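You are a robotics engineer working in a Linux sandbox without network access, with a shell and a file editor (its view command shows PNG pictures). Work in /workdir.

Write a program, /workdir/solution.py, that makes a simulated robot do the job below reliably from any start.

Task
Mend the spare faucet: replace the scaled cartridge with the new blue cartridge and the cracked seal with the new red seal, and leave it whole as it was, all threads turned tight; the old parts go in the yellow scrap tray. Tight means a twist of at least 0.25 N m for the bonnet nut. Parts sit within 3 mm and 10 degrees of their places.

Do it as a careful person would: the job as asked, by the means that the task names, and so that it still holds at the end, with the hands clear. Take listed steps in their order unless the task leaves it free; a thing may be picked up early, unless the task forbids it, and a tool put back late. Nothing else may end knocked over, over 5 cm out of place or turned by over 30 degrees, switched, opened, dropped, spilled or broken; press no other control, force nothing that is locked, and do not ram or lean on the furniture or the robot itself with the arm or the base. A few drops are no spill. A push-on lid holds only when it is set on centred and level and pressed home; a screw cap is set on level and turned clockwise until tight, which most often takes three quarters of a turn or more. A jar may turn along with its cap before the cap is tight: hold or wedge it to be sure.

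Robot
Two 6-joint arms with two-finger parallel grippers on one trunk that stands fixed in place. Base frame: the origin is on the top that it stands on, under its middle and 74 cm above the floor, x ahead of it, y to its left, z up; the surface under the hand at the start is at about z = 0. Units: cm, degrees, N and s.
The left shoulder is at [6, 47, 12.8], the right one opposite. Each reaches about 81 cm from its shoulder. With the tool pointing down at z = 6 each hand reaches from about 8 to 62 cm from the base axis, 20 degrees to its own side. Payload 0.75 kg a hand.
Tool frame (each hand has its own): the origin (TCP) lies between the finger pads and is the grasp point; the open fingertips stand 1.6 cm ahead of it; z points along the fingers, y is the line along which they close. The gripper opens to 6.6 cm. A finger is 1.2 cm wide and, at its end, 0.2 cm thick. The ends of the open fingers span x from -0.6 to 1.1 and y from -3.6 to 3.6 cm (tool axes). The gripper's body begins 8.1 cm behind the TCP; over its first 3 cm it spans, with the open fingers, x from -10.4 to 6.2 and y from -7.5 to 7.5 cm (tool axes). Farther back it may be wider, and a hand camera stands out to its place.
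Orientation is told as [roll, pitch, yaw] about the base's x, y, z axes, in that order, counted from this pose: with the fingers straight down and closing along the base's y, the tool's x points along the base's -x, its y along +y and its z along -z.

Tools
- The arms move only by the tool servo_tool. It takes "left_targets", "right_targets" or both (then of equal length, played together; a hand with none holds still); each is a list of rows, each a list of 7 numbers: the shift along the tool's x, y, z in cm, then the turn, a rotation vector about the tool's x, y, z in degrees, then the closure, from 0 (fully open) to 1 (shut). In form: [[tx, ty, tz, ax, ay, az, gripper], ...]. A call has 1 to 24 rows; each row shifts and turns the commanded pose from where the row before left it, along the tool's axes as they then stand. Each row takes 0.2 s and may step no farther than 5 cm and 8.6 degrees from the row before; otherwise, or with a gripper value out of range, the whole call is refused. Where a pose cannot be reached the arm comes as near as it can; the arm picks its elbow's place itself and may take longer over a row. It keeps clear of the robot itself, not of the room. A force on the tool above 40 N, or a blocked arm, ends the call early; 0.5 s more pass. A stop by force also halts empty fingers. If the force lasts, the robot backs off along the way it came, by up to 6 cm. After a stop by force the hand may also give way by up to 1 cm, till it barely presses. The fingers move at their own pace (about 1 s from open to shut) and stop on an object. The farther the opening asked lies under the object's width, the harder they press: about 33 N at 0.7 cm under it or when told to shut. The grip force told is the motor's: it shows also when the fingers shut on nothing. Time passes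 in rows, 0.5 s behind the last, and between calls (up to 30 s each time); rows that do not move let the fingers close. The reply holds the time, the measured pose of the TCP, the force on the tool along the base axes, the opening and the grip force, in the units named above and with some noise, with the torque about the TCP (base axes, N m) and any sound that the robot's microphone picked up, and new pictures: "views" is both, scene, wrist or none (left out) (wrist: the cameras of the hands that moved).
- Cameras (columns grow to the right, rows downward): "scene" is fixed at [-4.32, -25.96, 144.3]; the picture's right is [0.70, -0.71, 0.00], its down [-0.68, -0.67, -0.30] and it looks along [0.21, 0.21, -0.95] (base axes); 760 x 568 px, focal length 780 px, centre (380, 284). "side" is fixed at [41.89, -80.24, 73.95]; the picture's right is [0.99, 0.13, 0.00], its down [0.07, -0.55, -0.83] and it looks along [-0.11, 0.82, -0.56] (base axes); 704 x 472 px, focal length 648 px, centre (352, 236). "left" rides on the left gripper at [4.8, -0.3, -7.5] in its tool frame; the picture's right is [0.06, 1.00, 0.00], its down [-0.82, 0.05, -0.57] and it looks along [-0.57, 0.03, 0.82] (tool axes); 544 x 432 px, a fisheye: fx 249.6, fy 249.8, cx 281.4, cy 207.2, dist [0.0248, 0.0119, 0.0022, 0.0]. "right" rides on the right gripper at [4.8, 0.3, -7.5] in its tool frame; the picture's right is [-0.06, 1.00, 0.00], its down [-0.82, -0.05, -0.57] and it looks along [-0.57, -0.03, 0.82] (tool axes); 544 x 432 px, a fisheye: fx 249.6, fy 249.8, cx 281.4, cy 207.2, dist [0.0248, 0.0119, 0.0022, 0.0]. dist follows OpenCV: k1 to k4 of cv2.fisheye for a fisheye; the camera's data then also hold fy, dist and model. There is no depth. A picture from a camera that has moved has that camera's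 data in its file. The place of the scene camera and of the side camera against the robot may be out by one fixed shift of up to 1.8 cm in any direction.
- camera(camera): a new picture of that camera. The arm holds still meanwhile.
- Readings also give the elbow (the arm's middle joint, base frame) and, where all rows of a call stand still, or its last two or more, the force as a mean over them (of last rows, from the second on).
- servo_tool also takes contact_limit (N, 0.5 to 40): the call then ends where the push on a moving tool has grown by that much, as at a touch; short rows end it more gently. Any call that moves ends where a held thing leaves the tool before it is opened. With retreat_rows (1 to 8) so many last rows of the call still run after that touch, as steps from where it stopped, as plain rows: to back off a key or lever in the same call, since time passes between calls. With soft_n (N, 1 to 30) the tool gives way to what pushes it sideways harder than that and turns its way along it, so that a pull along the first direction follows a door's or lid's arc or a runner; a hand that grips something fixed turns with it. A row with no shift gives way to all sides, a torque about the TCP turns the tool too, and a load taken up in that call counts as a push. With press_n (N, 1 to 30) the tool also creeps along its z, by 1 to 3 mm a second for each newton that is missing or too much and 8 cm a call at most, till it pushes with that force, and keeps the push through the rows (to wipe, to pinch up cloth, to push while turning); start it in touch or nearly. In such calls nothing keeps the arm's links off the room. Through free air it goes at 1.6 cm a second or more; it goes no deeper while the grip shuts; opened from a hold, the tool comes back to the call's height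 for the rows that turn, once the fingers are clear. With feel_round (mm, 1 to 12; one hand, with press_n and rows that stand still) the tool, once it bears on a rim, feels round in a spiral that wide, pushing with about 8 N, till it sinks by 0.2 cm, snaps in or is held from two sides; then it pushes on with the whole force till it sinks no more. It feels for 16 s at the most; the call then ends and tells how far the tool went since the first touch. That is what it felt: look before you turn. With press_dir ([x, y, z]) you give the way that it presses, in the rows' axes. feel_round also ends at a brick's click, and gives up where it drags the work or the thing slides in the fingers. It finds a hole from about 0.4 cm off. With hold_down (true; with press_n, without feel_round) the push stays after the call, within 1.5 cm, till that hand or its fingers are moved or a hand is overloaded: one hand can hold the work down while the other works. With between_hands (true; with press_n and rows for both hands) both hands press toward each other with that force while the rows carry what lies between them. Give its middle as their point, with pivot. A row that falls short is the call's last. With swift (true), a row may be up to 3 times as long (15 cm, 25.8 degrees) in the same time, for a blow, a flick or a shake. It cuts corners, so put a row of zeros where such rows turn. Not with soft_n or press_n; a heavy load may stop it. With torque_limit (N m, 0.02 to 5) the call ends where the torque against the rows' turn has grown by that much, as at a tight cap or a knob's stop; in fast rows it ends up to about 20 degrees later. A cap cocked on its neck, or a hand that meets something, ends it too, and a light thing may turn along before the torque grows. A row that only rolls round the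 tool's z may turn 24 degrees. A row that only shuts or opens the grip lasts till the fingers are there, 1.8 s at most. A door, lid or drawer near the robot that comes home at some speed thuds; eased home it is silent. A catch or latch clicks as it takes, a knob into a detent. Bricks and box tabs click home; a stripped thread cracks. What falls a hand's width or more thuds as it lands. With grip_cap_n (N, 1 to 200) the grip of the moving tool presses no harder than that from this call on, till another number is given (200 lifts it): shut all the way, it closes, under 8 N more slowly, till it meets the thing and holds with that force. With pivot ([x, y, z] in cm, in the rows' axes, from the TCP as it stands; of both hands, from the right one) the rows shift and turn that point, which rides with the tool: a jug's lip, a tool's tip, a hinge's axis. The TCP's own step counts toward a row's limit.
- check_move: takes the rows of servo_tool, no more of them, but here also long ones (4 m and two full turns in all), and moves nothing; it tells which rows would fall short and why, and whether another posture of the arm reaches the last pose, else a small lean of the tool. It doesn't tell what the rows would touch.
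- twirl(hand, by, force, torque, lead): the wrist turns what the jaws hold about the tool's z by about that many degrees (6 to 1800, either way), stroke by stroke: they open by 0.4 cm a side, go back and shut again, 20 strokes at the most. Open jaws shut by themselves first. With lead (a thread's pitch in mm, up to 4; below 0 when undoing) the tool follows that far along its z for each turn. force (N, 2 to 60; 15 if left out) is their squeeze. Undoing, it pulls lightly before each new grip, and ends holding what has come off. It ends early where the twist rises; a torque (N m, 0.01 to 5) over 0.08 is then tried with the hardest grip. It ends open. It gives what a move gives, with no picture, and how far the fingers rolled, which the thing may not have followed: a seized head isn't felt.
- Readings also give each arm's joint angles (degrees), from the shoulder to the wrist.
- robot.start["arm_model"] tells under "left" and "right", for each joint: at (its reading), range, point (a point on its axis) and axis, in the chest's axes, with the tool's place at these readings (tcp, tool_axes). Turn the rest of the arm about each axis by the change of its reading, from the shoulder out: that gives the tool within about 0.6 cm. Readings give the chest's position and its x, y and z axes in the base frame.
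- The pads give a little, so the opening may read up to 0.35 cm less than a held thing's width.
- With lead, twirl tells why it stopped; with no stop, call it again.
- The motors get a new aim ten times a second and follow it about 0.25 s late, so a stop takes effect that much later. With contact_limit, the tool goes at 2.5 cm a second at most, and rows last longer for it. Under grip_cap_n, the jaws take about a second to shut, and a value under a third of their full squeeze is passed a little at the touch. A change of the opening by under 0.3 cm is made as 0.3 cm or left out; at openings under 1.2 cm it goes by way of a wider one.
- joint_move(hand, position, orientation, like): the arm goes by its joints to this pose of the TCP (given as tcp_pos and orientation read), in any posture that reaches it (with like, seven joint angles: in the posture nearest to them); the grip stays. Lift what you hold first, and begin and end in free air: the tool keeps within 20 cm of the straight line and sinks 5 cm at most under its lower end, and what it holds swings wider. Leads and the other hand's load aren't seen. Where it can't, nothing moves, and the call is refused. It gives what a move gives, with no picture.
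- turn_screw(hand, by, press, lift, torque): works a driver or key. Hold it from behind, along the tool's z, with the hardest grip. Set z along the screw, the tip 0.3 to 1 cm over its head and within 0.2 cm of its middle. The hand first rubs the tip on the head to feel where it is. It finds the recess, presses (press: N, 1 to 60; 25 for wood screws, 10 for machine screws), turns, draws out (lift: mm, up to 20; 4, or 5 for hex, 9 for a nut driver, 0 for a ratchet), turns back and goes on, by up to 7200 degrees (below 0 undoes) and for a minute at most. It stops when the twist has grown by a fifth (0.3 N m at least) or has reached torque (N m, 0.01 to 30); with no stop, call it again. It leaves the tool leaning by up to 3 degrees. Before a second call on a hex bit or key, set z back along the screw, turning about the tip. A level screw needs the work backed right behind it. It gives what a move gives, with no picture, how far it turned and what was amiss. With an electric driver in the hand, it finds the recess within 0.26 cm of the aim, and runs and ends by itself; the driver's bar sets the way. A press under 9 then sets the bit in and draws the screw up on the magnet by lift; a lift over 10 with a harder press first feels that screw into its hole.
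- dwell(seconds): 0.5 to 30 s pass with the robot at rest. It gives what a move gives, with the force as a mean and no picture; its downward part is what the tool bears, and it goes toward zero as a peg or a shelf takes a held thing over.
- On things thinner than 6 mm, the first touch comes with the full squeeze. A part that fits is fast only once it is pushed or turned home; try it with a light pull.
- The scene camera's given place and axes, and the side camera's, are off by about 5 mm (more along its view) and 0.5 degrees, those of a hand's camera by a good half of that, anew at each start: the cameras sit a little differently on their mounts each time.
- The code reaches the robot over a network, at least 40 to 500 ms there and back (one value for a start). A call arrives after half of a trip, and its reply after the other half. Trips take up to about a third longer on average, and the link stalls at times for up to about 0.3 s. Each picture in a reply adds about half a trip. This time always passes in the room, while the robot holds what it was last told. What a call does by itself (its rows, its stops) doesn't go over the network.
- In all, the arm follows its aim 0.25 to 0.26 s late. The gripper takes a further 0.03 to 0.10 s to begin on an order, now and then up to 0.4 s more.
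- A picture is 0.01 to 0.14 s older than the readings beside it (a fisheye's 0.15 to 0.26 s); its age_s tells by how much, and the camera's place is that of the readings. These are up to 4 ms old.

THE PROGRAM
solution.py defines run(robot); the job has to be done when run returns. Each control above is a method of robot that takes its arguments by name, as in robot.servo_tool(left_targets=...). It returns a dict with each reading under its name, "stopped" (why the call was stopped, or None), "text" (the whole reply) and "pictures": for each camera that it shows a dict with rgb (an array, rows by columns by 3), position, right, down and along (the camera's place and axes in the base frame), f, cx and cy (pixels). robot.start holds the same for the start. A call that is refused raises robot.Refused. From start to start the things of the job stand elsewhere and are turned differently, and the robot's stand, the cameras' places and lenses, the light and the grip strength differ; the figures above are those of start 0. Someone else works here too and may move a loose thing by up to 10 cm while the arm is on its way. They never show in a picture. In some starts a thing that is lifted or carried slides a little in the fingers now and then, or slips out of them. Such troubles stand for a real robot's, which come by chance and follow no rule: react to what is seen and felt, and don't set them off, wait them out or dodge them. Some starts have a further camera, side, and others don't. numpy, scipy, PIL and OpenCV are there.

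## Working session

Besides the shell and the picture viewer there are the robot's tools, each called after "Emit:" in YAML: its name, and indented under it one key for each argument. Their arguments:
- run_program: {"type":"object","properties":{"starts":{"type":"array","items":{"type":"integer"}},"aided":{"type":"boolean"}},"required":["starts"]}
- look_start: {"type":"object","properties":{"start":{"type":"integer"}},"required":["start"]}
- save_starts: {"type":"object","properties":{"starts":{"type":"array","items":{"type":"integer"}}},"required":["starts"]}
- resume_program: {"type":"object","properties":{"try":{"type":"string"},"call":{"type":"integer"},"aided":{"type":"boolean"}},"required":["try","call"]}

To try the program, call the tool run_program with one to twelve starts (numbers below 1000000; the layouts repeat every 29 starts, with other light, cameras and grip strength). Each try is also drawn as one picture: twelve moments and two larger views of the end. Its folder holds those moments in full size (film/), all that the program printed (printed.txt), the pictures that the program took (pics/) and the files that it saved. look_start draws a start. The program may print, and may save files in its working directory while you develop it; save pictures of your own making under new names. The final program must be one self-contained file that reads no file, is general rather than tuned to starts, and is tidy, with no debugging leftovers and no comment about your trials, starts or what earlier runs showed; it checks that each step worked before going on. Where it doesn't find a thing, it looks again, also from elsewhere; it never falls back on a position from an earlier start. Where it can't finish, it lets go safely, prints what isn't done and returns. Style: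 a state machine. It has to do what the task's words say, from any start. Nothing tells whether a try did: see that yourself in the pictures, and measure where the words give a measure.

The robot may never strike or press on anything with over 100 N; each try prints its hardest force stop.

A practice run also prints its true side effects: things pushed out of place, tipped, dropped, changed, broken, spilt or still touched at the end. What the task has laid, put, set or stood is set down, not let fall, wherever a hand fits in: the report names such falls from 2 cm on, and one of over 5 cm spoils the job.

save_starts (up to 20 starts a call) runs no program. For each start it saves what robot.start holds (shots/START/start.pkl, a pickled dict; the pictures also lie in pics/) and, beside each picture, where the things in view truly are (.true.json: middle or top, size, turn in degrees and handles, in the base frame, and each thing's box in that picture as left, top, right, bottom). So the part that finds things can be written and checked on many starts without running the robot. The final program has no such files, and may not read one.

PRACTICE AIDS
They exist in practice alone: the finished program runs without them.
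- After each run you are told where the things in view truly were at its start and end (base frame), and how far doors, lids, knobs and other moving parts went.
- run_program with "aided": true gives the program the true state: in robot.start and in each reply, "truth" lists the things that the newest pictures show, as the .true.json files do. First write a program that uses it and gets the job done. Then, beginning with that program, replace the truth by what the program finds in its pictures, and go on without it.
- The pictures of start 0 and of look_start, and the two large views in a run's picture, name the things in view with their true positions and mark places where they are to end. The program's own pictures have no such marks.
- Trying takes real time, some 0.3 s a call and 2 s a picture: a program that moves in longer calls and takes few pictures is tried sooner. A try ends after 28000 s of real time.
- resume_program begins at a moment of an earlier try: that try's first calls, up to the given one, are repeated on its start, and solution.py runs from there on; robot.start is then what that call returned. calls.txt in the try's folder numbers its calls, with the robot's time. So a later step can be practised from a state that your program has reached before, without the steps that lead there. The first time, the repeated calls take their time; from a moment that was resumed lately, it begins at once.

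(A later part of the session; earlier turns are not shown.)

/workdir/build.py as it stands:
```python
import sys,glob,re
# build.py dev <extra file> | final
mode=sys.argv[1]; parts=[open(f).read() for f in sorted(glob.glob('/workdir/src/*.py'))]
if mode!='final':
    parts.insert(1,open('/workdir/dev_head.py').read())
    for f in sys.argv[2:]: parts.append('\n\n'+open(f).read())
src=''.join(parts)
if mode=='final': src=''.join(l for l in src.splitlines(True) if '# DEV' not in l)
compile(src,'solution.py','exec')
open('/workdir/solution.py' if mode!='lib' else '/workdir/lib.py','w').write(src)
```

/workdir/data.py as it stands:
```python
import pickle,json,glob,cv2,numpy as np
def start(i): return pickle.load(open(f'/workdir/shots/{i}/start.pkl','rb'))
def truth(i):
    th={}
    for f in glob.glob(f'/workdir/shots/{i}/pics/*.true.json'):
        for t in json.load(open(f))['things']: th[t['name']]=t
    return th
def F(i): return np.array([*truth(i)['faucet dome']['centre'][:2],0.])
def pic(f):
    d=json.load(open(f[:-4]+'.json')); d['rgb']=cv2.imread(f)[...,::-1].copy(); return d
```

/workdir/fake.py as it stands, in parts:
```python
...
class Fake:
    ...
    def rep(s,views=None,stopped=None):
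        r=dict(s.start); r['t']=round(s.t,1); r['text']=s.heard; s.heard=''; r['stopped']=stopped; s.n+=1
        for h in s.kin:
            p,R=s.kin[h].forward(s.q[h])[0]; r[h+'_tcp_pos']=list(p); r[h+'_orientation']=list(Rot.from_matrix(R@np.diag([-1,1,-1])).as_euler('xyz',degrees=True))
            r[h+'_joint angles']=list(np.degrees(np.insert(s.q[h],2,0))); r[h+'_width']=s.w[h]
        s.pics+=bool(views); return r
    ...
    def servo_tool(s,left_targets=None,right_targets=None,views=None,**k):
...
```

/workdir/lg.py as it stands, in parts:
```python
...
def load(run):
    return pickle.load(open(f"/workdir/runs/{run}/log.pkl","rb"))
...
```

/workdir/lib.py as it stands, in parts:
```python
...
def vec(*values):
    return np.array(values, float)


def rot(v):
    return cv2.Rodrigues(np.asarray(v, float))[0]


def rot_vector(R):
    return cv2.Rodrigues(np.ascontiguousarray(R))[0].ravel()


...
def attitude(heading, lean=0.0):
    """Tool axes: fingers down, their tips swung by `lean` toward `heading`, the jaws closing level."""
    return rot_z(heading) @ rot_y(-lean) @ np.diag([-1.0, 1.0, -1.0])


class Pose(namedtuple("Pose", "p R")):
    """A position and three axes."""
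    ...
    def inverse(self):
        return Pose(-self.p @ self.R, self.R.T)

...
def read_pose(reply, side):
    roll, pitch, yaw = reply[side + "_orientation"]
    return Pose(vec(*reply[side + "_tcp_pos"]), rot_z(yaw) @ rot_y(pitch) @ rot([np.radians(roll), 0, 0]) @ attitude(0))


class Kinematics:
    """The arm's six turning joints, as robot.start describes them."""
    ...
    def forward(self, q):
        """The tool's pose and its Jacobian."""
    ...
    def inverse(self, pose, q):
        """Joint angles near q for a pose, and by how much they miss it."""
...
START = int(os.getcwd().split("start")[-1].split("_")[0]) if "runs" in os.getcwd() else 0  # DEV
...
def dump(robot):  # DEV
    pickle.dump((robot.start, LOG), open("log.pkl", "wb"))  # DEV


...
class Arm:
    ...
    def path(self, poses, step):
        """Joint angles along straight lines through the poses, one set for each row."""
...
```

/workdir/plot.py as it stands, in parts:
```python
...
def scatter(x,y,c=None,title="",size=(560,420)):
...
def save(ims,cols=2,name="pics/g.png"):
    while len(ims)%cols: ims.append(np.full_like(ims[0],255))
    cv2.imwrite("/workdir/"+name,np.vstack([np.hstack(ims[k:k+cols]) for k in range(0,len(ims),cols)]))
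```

```bash
cd /workdir && cat > cmd.py <<'E'
from lg import *
import lib
def trace(run):
    """per call: side, t, q measured, q commanded (integrated rows), rows, options, stopped"""
    st,log=load(run); kin={s:lib.Kinematics(st,s) for s in('left','right')}
    c={s:lib.read_pose(st,s) for s in kin}; ok={s:True for s in kin}; out=[]; state=''
    for e in log:
        if e[0]=='note' and e[1].startswith('state'): state=e[1][6:]
        if e[0]!='call': continue
        s,rows,o,r=e[1:5]
        for row in rows: c[s]=c[s]@lib.Pose(np.array(row[:3]),lib.rot(np.radians(row[3:6])))
        m=lib.read_pose(r,s); q=kin[s].inverse(m,np.radians(r[s+'_joint angles'])[lib.Kinematics.JOINTS])[0]
        if r['stopped'] or 'press_n' in o or 'out of reach' in r['text']: c[s]=m; ok[s]=False
        qc=kin[s].inverse(c[s],q)[0]
        out.append(dict(side=s,t=r['t'],q=np.degrees(q),c=np.degrees(qc),n=len(rows),o=o,stop=r['stopped'],ok=ok[s],state=state,F=r[s+'_wrist_force'],p=e[5][0],w=r[s+'_width']))
    return out
if __name__=='__main__':
    last={}
    for d in trace(sys.argv[1]):
        l=last.get(d['side'],d); last[d['side']]=d
        if float(sys.argv[2])<=d['t']<=float(sys.argv[3]):
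            f=lambda v:' '.join('%5.2f'%x if abs(x)<10 else '%5.0f'%x for x in v)
            print('%.1f'%d['t'],d['side'][0],'%2d'%d['n'],'dc',f(d['c']-l['c']),'| dq',f(d['q']-l['q']),'| c-q',f(d['c']-d['q']),'' if d['ok'] else '?',d['p'],(d['stop'] or '')[:20],*[k for k in d['o'] if k!='views'])
E
python3 cmd.py 011_start30 345 380; echo; python3 cmd.py 011_start0 352 384
```

```text
349.6 r 23 dc    14   -26    25  1.79   -34   129 | dq    14   -26    24  1.92   -33   129 | c-q -0.10 -0.70 -1.14 -0.08  0.81  0.28  [-1.79 -3.74 20.77] 
351.0 r  1 dc -0.40  1.68 -0.70  0.29  0.22 -0.85 | dq -0.06  0.25 -0.10  0.09  0.22 -0.12 | c-q -0.44  0.73 -1.74  0.12  0.81 -0.45  [-1.92 -3.76 20.63] 
352.4 r  1 dc -0.13 -1.70  2.17  0.23 -1.22 -0.32 | dq -0.16 -0.06  1.32  0.08 -1.02 -0.45 | c-q -0.41 -0.91 -0.89  0.26  0.62 -0.32  [-1.87 -3.94 19.97] 
353.5 r  1 dc  0.44 -0.06 -0.14 -1.02 -0.01  0.55 | dq  0.05 -0.19  0.36 -0.57 -0.09  0.07 | c-q -0.02 -0.78 -1.39 -0.19  0.70  0.16  [-1.81 -4.12 19.88] 
355.6 r  6 dc  0.32    10   -15  0.48  5.13  1.37 | dq  0.46  9.09   -14  0.02  5.02  1.48 | c-q -0.15  0.39 -1.57  0.27  0.80  0.05  [-0.13 -0.01 20.42] 
357.1 r  1 dc -0.26 -0.74  3.05  0.05 -2.70 -0.64 | dq -0.07  0.05  1.93  0.19 -2.37 -0.58 | c-q -0.34 -0.40 -0.45  0.14  0.47 -0.02  [ 0.03  0.13 19.36] 
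358.2 r  1 dc -0.15  0.05  0.27  0.23  0.23  0.58 | dq -0.23  0.02  0.34  0.36  0.02  0.44 | c-q -0.27 -0.37 -0.52  0.01  0.68  0.12  [ 0.06 -0.01 19.15] 
359.3 r  1 dc  0.28  0.03 -1.10 -0.00  0.03 -0.60 | dq  0.20 -0.02 -0.15 -0.15  0.21  0.08 | c-q -0.19 -0.32 -1.47  0.15  0.50 -0.56  [-0.08  0.03 19.23] 
360.5 r  1 dc  0.20 -0.02  0.28 -0.90  0.21  0.74 | dq  0.06  0.01 -0.06 -0.47  0.07  0.14 | c-q -0.05 -0.35 -1.13 -0.28  0.64  0.04  [ 0.   -0.02 19.23] 
361.6 r  1 dc  0.06  0.01 -0.06 -0.47  0.07  0.13 | dq  0.04  0.01 -0.08 -0.56  0.38  0.05 | c-q -0.03 -0.35 -1.11 -0.19  0.34  0.12  [ 0.08 -0.18 19.21] 
363.5 r  1 dc -0.42  0.00  0.47  1.20 -0.44 -0.99 | dq  0.03 -0.10  0.17  0.65 -0.57 -0.58 | c-q -0.48 -0.25 -0.81  0.36  0.47 -0.29  [-0.06  0.05 19.27] 
364.7 r  1 dc -0.17  1.20 -1.60  0.23  1.46 -0.19 | dq -0.24  0.19 -0.38  0.41  0.81 -0.17 | c-q -0.40  0.76 -2.03  0.18  1.12 -0.31  [-0.04 -0.08 19.27] 
365.8 r  1 dc  0.02 -1.11  1.44 -0.01 -1.27  0.50 | dq -0.08  0.07  0.14  0.15 -0.59  0.03 | c-q -0.30 -0.41 -0.73  0.02  0.44  0.16  [ 0.07  0.05 19.19] 
366.9 r  1 dc  0.31  0.08 -0.46 -0.77  0.27  0.02 | dq -0.01 -0.03  0.19 -0.56  0.03  0.16 | c-q  0.02 -0.31 -1.39 -0.19  0.68  0.02  [ 0.2  -0.11 19.06] 
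368.1 r  1 dc -0.02 -0.03  0.20 -0.55  0.03  0.15 | dq  0.16 -0.01 -0.03 -0.57  0.34  0.07 | c-q -0.16 -0.33 -1.16 -0.18  0.37  0.10  [ 0.17 -0.23 19.02] 
369.9 r  1 dc -0.11 -0.00 -0.48  1.10 -0.28 -0.37 | dq -0.01 -0.06 -0.04  0.33 -0.42 -0.01 | c-q -0.26 -0.28 -1.61  0.59  0.52 -0.26  [ 0.18 -0.06 19.16] 
371.1 r  1 dc -0.12 -0.07  0.82  0.22 -0.14 -0.14 | dq -0.02  0.04 -0.06  0.61  0.06 -0.05 | c-q -0.36 -0.39 -0.72  0.21  0.32 -0.35  [ 0.02  0.03 19.19] 
372.2 r  1 dc -0.03  0.05 -0.47 -0.00 -0.09 -0.09 | dq -0.01 -0.04  0.13  0.16 -0.69 -0.26 | c-q -0.37 -0.30 -1.33  0.04  0.92 -0.18  [ 0.08  0.2  19.22] 
373.4 r  1 dc  0.38 -0.04  0.14 -0.79 -0.21  0.36 | dq  0.08 -0.02  0.01 -0.72  0.13  0.15 | c-q -0.07 -0.32 -1.20 -0.03  0.58  0.03  [ 0.2   0.08 19.18] 
374.5 r  1 dc  0.08 -0.02  0.01 -0.72  0.13  0.14 | dq  0.00 -0.05  0.05 -0.31  0.08 -0.07 | c-q  0.01 -0.29 -1.24 -0.44  0.63  0.25  [ 0.26 -0.01 19.17] 
377.1 r  4 dc -0.02  2.00  0.07 -0.31  0.08 -0.08 | dq  0.02  0.50 -0.03 -0.52 -0.27  0.04 | c-q -0.03  1.21 -1.14 -0.23  0.98  0.12  [ 0.45  0.04 18.72]  contact_limit
378.7 r  3 dc -0.34 -0.74  1.90  1.66 -1.46 -0.59 | dq -0.27 -0.72  1.43  0.98 -1.72 -0.31 | c-q -0.10  1.18 -0.67  0.45  1.25 -0.15  [ 0.43  0.08 18.71]  contact_limit
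379.8 r  1 dc  0.10 -1.54 -0.49 -1.20 -0.55  0.34 | dq  0.09 -0.03  0.00 -0.20  0.04 -0.02 | c-q -0.09 -0.33 -1.16 -0.55  0.66  0.20  [ 0.4   0.06 18.72] 

352.6 r  1 dc -0.72  0.05 -0.03  0.42 -0.29  0.53 | dq -0.26  0.13 -0.29  0.00  0.26  0.72 | c-q -0.47 -0.74  0.06  1.14 -0.52 -0.43  [-0.59  0.15 19.88] 
353.8 r  1 dc -0.16  0.13 -0.30  0.20  0.02 -0.56 | dq -0.14 -0.00 -0.42  0.12  0.04 -0.33 | c-q -0.48 -0.60  0.18  1.23 -0.54 -0.66  [-0.44  0.17 20.18] 
354.9 r  1 dc  0.00  0.00  0.43  0.01  0.00 -0.04 | dq  0.02 -0.03  0.22  0.05 -0.29 -0.16 | c-q -0.50 -0.58  0.39  1.18 -0.25 -0.54  [-0.45  0.21 20.11] 
356.0 r  1 dc  0.78 -0.04 -0.61 -0.49  0.26  0.22 | dq  0.36 -0.02  0.43 -0.04 -0.20 -0.16 | c-q -0.08 -0.60 -0.66  0.73  0.21 -0.16  [-0.81  0.35 19.86] 
357.1 r  1 dc  0.37 -0.02  0.44 -0.05 -0.20 -0.16 | dq  0.28  0.15  0.42  0.07 -0.29 -0.25 | c-q  0.01 -0.77 -0.65  0.62  0.30 -0.07  [-1.08  0.5  19.46] 
358.6 r  1 dc -0.97  0.16 -0.98  0.08  0.76  0.74 | dq -0.55 -0.09 -0.75 -0.04  0.71  0.52 | c-q -0.41 -0.52 -0.88  0.74  0.35  0.16  [-0.55  0.14 19.84] 
359.7 r  1 dc -0.14 -0.09 -0.09  0.27 -0.61  0.16 | dq -0.05  0.03 -0.27  0.00 -0.26  0.26 | c-q -0.50 -0.64 -0.70  1.00 -0.01  0.05  [-0.41  0.23 20.04] 
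360.9 r  1 dc  0.01  0.03  0.93  0.06  0.45 -0.76 | dq -0.12  0.04 -0.01  0.46  0.42 -0.44 | c-q -0.38 -0.65  0.24  0.61  0.03 -0.27  [-0.49  0.15 19.98] 
361.9 r  1 dc  0.66  0.03 -0.47  0.08 -0.02 -0.04 | dq  0.51 -0.08  0.11 -0.35  0.23  0.15 | c-q -0.24 -0.54 -0.34  1.04 -0.22 -0.47  [-0.98  0.26 19.91] 
363.0 r  1 dc  0.51 -0.09  0.12 -0.36  0.22  0.15 | dq  0.42  0.39 -0.93 -0.40  0.67  0.15 | c-q -0.15 -1.02  0.71  1.08 -0.66 -0.46  [-1.3   0.46 19.97] 
364.6 r  1 dc -0.99 -1.90  4.36  0.33 -3.48 -1.01 | dq -0.38 -0.89  4.38  0.68 -3.94 -0.94 | c-q -0.75 -2.03  0.69  0.73 -0.20 -0.53  [-0.88  0.39 18.79] 
365.6 r  1 dc -0.18  1.40 -1.56 -0.45  1.53  0.75 | dq -0.60  0.18 -0.97 -0.34  1.48  0.31 | c-q -0.33 -0.80  0.10  0.61 -0.15 -0.08  [-0.37 -0.08 18.99] 
366.9 r  1 dc -0.01  0.18 -0.36  0.43  0.13 -0.26 | dq  0.02  0.24 -0.66 -0.14  0.34  0.30 | c-q -0.36 -0.86  0.39  1.18 -0.35 -0.64  [-0.32 -0.02 19.11] 
367.9 r  1 dc  0.64  0.23 -0.02 -0.48  0.33  0.30 | dq  0.41  0.13 -0.18 -0.25  0.26  0.06 | c-q -0.12 -0.76  0.55  0.95 -0.29 -0.40  [-0.69  0.13 19.02] 
368.9 r  1 dc  0.41  0.12 -0.17 -0.25  0.26  0.06 | dq  0.35 -0.03  0.14 -0.30 -0.06 -0.03 | c-q -0.06 -0.61  0.23  0.99  0.03 -0.31  [-0.97  0.24 18.93] 
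370.5 r  1 dc -0.93 -0.02 -0.39  0.91 -0.44 -0.63 | dq -0.76  0.11 -0.42  0.65  0.28 -0.46 | c-q -0.23 -0.74  0.26  1.25 -0.69 -0.48  [-0.36 -0.01 19.11] 
371.6 r  1 dc -0.10 -1.49  2.35  0.29 -1.74  0.13 | dq -0.07 -0.61  2.12  0.75 -1.99 -0.10 | c-q -0.26 -1.62  0.49  0.80 -0.43 -0.25  [-0.37  0.06 18.72] 
372.6 r  1 dc -0.01  1.00 -1.32 -0.68  1.16  0.35 | dq -0.00 -0.11 -0.52 -0.45  0.74  0.36 | c-q -0.27 -0.51 -0.31  0.56 -0.01 -0.26  [-0.35 -0.08 19.04] 
373.7 r  1 dc  0.56 -0.12  0.66  0.14 -0.00 -0.08 | dq  0.40  0.16 -0.01 -0.24  0.18  0.07 | c-q -0.11 -0.79  0.36  0.94 -0.19 -0.41  [-0.72  0.06 18.81] 
374.8 r  1 dc  0.41  0.15 -0.00 -0.24  0.17  0.07 | dq  0.06 -0.05  0.18 -0.06 -0.04 -0.13 | c-q  0.23 -0.59  0.18  0.76  0.02 -0.21  [-0.78  0.05 18.74] 
376.3 r  1 dc -0.81 -0.04 -0.56  0.55 -0.73 -0.52 | dq -0.15  0.00 -0.01  0.46 -0.29 -0.42 | c-q -0.42 -0.63 -0.37  0.85 -0.42 -0.32  [-0.67  0.1  18.85] 
377.3 r  1 dc -0.15  0.00 -0.35 -0.43 -0.21  0.60 | dq -0.16  0.03 -0.57 -0.30 -0.28  0.56 | c-q -0.41 -0.66 -0.14  0.71 -0.34 -0.28  [-0.3   0.16 19.23] 
378.4 r  1 dc  0.01  0.04  0.98  0.43  0.66 -0.59 | dq -0.02  0.21  0.08  0.03  0.72 -0.17 | c-q -0.38 -0.83  0.76  1.11 -0.41 -0.70  [-0.44 -0.01 18.83] 
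379.5 r  1 dc  0.67  0.20 -0.39 -0.41  0.39  0.36 | dq  0.21  0.36 -0.66 -0.32  0.60  0.27 | c-q  0.08 -0.99  1.03  1.02 -0.62 -0.62  [-0.58  0.07 18.76] 
380.6 r  1 dc  0.21  0.35 -0.66 -0.33  0.59  0.28 | dq  0.15 -0.01 -0.02 -0.15  0.19 -0.04 | c-q  0.14 -0.62  0.39  0.84 -0.22 -0.30  [-0.73  0.08 18.74] 
383.0 r  4 dc  0.17  1.81 -0.01 -0.16  0.18 -0.04 | dq -0.02  0.49 -0.73  0.11  0.05  0.41 | c-q  0.33  0.70  1.12  0.57 -0.08 -0.75  [-0.64  0.25 18.72]  contact_limit
```

```bash
cd /workdir && cat plot.py; cat > sysid.py <<'E'
from cmd_ import *
import glob, pickle
from multiprocessing import Pool
def one(r):
    try: return r,trace(r)
    except Exception as e: return r,[]
if __name__=='__main__':
    D=dict(Pool(6).map(one,[r[5:] for r in sorted(glob.glob('runs/01[01]_*'))]))
    pickle.dump(D,open('/tmp/traces.pkl','wb'))
    for r,T in D.items():
        print(r,[ (s,sum(d['ok'] for d in T if d['side']==s),sum(1 for d in T if d['side']==s)) for s in('left','right')])
E
mv cmd.py cmd_.py; OMP_NUM_THREADS=1 python3 sysid.py
```

```text
import numpy as np, cv2
def scatter(x,y,c=None,title="",size=(560,420)):
    x,y=np.asarray(x,float),np.asarray(y,float); W,H=size
    im=np.full((H,W,3),255,np.uint8)
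    x0,x1,y0,y1=x.min(),x.max()+1e-6,y.min(),y.max()+1e-6
    c=np.zeros(len(x)) if c is None else np.asarray(c,float)
    col=cv2.applyColorMap(np.uint8(255*(c-c.min())/(np.ptp(c)+1e-9))[:,None],cv2.COLORMAP_JET)[:,0]
    for a,b,k in zip(x,y,col): cv2.circle(im,(int(45+(a-x0)/(x1-x0)*(W-60)),int(H-25-(b-y0)/(y1-y0)*(H-50))),2,tuple(int(v) for v in k),-1)
    for t in np.linspace(0,1,6):
        cv2.putText(im,"%.1f"%(x0+t*(x1-x0)),(int(30+t*(W-70)),H-6),0,0.38,(0,0,0)); cv2.putText(im,"%.1f"%(y0+t*(y1-y0)),(0,int(H-22-t*(H-50))),0,0.38,(0,0,0))
    cv2.putText(im,title+" c %.1f..%.1f"%(c.min(),c.max()),(50,14),0,0.45,(0,0,0)); return im
def save(ims,cols=2,name="pics/g.png"):
    while len(ims)%cols: ims.append(np.full_like(ims[0],255))
    cv2.imwrite("/workdir/"+name,np.vstack([np.hstack(ims[k:k+cols]) for k in range(0,len(ims),cols)]))
010_start0 [('left', 118, 118), ('right', 34, 74)]
010_start11 [('left', 23, 244), ('right', 23, 43)]
010_start13 [('left', 39, 39), ('right', 8, 234)]
010_start15 [('left', 88, 222), ('right', 31, 56)]
010_start16 [('left', 22, 136), ('right', 18, 53)]
010_start18 [('left', 86, 172), ('right', 1, 1)]
010_start2 [('left', 13, 71), ('right', 105, 285)]
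010_start21 [('left', 40, 40), ('right', 71, 251)]
010_start28 [('left', 138, 244), ('right', 23, 48)]
010_start4 [('left', 101, 252), ('right', 49, 72)]
010_start8 [('left', 170, 311), ('right', 52, 78)]
010_start9 [('left', 78, 261), ('right', 39, 74)]
011_start0 [('left', 151, 151), ('right', 68, 236)]
011_start16 [('left', 25, 388), ('right', 31, 86)]
011_start18 [('left', 0, 0), ('right', 0, 0)]
011_start2 [('left', 79, 79), ('right', 136, 493)]
011_start30 [('left', 30, 159), ('right', 36, 253)]
011_start35 [('left', 171, 171), ('right', 30, 141)]
011_start4 [('left', 9, 216), ('right', 67, 133)]
011_start49 [('left', 135, 207), ('right', 30, 100)]
011_start52 [('left', 152, 152), ('right', 147, 330)]
011_start55 [('left', 95, 374), ('right', 47, 92)]
011_start8 [('left', 181, 371), ('right', 75, 135)]
011_start9 [('left', 30, 384), ('right', 12, 116)]
```

```bash
cd /workdir && cat > sysid2.py <<'E'
import pickle, numpy as np
from plot import *
D=pickle.load(open('/tmp/traces.pkl','rb'))
# episodes of fine moves in free air with a valid command
EP=[]
for r,T in D.items():
    for s in('left','right'):
        S=[d for d in T if d['side']==s]; ep=[]
        for a,b in zip(S,S[1:]):
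            fine=b['ok'] and np.abs(b['c']-a['c'])[:5].max()<5 and not [k for k in b['o'] if k!='views'] and b['n']<=3 and abs(b['w']-a['w'])<.2 and b['state'] not in('undo_nut','tighten_nut')
            if fine: ep.append((a,b))
            elif np.abs(b['c']-a['c']).max()>5 or not b['ok'] or 'contact_limit' in b['o']:
                if len(ep)>=7: EP.append((r,s,ep))
                ep=[]
print(len(EP),sum(len(e[2]) for e in EP))
ims=[]
for j in range(6):
    X,Y,C=[],[],[]
    for r,s,ep in EP:
        e=np.array([b['c'][j]-b['q'][j] for a,b in ep]); dq=np.array([b['q'][j]-a['q'][j] for a,b in ep]); x=e+dq
        mv=np.abs(dq)>.15
        s0=(e[dq>.15].mean()+e[dq<-.15].mean())/2 if (dq>.15).any() and (dq<-.15).any() else None
        if s0 is None: continue
        X+=list(np.clip(x-s0,-2.5,2.5)); Y+=list(np.clip(dq,-2,2)); C+=[np.clip(a['c'][j]-a['q'][j]-s0,-.7,.7) for a,b in ep]
    ims.append(scatter(X,Y,C,'j%d dq vs strain applied'%j,(520,400)))
save(ims,3)
E
python3 sysid2.py
```

```text
26 479
```

View /workdir/pics/g.png

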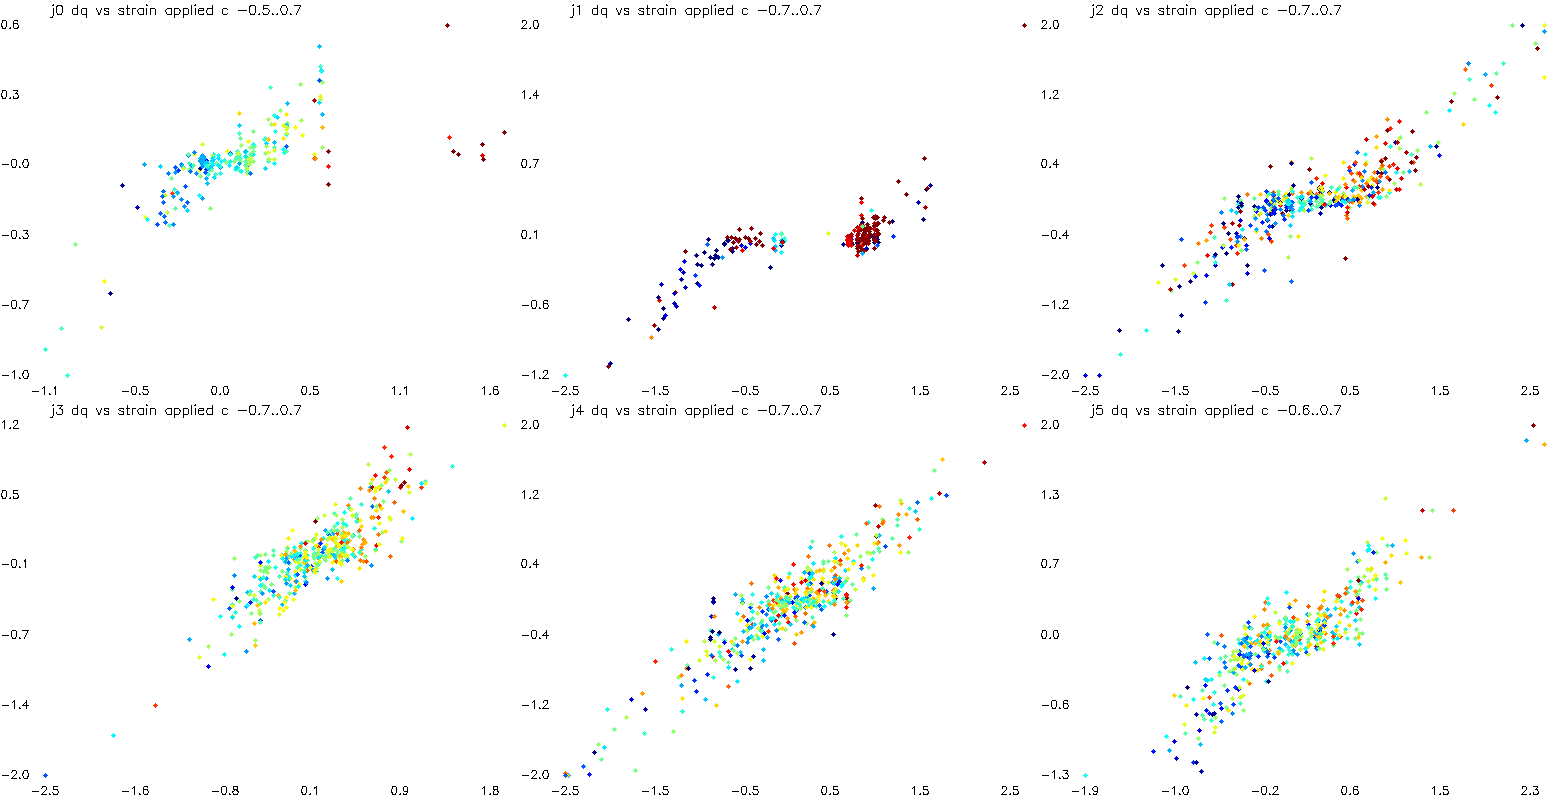

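```bash
cd /workdir && cat > exp5.py <<'E'
def run(robot):
    import pickle
    S=("left","right"); kin={s:Kinematics(robot.start,s) for s in S}; rng=np.random.RandomState(START)
    cur={s:read_pose(robot.start,s) for s in S}; c={s:kin[s].inverse(cur[s],kin[s].home)[0] for s in S}; out=[]
    def rec(tag,r):
        q={s:kin[s].inverse(read_pose(r,s),np.radians(r[s+"_joint angles"])[Kinematics.JOINTS])[0] for s in S}
        out.append((tag,r["t"],{s:np.degrees(c[s]) for s in S},{s:np.degrees(q[s]) for s in S},{s:r[s+"_wrist_force"]+r[s+"_ft_torque"] for s in S},r["stopped"],r["text"][-300:]))
    def go(tag,seq):
        rows={s:[] for s in S}
        for s in S:
            for q in seq[s]:
                step=cur[s].inverse()@kin[s].forward(q)[0]; cur[s]=cur[s]@step; c[s]=q
                rows[s].append([float(v) for v in (*step.p,*np.degrees(rot_vector(step.R)),0.3)])
        rec(tag,robot.servo_tool(left_targets=rows["left"],right_targets=rows["right"]))
    def hold(tag,n=1): go(tag,{s:[c[s]]*n for s in S})
    base={s:kin[s].inverse(Pose(vec(54,30*k,24),attitude(-20*k,25)),c[s])[0] for s,k in zip(S,(1,-1))}
    go("in",{s:np.linspace(c[s],base[s],21)[1:] for s in S})
    for k in range(4):
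        d={s:np.radians(4)*rng.choice([-1,1],6) for s in S}
        go("away",{s:np.linspace(c[s],base[s]+d[s],5)[1:] for s in S})
        go("long",{s:np.linspace(c[s],base[s],5)[1:] for s in S})
        for _ in range(5): rec("creep",robot.dwell(seconds=0.5))
    A=np.radians([0.45,1.5,1.1,0.5,0.5,0.7]); P=vec(1,-0.85,0.7,-0.55,0.4,-0.25,0.12,0)
    W=np.radians([0.6,1.5,1.2,0.8,0.8,0.8])
    for tag in ("step","ramp","d1","d2","d3"):
        for k in range(9):
            seq={}
            for s in S:
                g=base[s]+W*rng.uniform(-1,1,6); sg=rng.choice([-1,1],6)
                seq[s]={"step":[g],"ramp":np.linspace(c[s],g,7)[1:],"d1":[g+sg*A*p for p in P],"d2":[g+1.4*sg*A*p for p in P],"d3":[g+sg*A*p for p in np.repeat(P,2)]}[tag]
            go(tag,seq); hold(tag+"_hold")
    for _ in range(6): hold("quiet")
    for _ in range(4): rec("dwell",robot.dwell(seconds=1.5))
    pickle.dump(out,open("probe.pkl","wb"))
E
python3 build.py dev exp5.py && cat > /tmp/t.py <<'E'
import sys; sys.path.insert(0,'/workdir')
import fake, os
L,f=fake.load(0,None); f.dwell=lambda seconds:f.rep()
_s=f.servo_tool
def two(left_targets=None,right_targets=None):
    _s(left_targets=left_targets); return _s(right_targets=right_targets)
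f.servo_tool=two; 
_r=f.rep
os.chdir('/tmp'); L.run(f); print(f.notes,f.t)
E
python3 /tmp/t.py
```

```text
!!! hand hits new cartridge [21.4 24.5 18.4]
!!! hand hits new seal [21.4 24.5 18.4]
!!! hand hits tray [21.4 24.5 18.4]
!!! hand hits lever [21.4 24.5 18.4]
!!! hand hits dome [21.4 24.5 18.4]
!!! hand hits bonnet nut [21.4 24.5 18.4]
!!! hand hits cracked seal [21.4 24.5 18.4]
!!! hand hits scaled cartridge [21.4 24.5 18.4]
!!! hand hits body [21.4 24.5 18.4]Traceback (most recent call last):
  File "/tmp/t.py", line 9, in <module>
    os.chdir('/tmp'); L.run(f); print(f.notes,f.t)
                      ~~~~~^^^
  File "/workdir/solution.py", line 1958, in run
    go(tag,seq); hold(tag+"_hold")
    ~~^^^^^^^^^
  File "/workdir/solution.py", line 1941, in go
    rec(tag,robot.servo_tool(left_targets=rows["left"],right_targets=rows["right"]))
            ~~~~~~~~~~~~~~~~^^^^^^^^^^^^^^^^^^^^^^^^^^^^^^^^^^^^^^^^^^^^^^^^^^^^^^^
  File "/tmp/t.py", line 6, in two
    _s(left_targets=left_targets); return _s(right_targets=right_targets)
    ~~^^^^^^^^^^^^^^^^^^^^^^^^^^^
  File "/workdir/fake.py", line 43, in servo_tool
    assert np.linalg.norm(r[:3])<=5 and np.linalg.norm(r[3:6])<=(24 if r[3]==r[4]==0 else 8.6) and 0<=r[6]<=1,r
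           ^^^^^^^^^^^^^^^^^^^^^^^^^^^^^^^^^^^^^^^^^^^^^^^^^^^^^^^^^^^^^^^^^^^^^^^^^^^^^^^^^^^^^^^^^^^^^^^^^^
AssertionError: [-0.8762533890022155, -0.5354655968048121, 6.066883680951818, -0.49110696035208534, -0.3383512400204271, 0.08742182910520291, 0.3]
```

```bash
cd /workdir; ls; wc -l src/*.py
```

```text
__pycache__
board.py
build.py
bundle.py
calib.py
calls.py
cmd_.py
data.py
dev_head.py
dev_tail.py
dims.pkl
dims.py
dims2.pkl
e1.py
e2.py
e3.py
e4.py
e5.py
e6.py
ed.py
exp1.py
exp2.py
exp3.py
exp4.py
exp5.py
fake.py
fing.py
fr.py
kin.py
lg.py
lib.py
logs.py
mont.py
old
pics
plot.py
runs
sec.sh
shots
show.sh
solution.py
src
start0
sysid.py
sysid2.py
t1.py
t10.py
t11.py
t12.py
t13.py
t14.py
t15.py
t16.py
t2.py
t3.py
t4.py
t5.py
t6.py
t7.py
vis.py
  281 src/a_base.py
  143 src/b_solids.py
  147 src/c_board.py
  302 src/d_arm.py
  282 src/e_bench.py
  426 src/f_hand.py
  305 src/g_job.py
 1886 total
```

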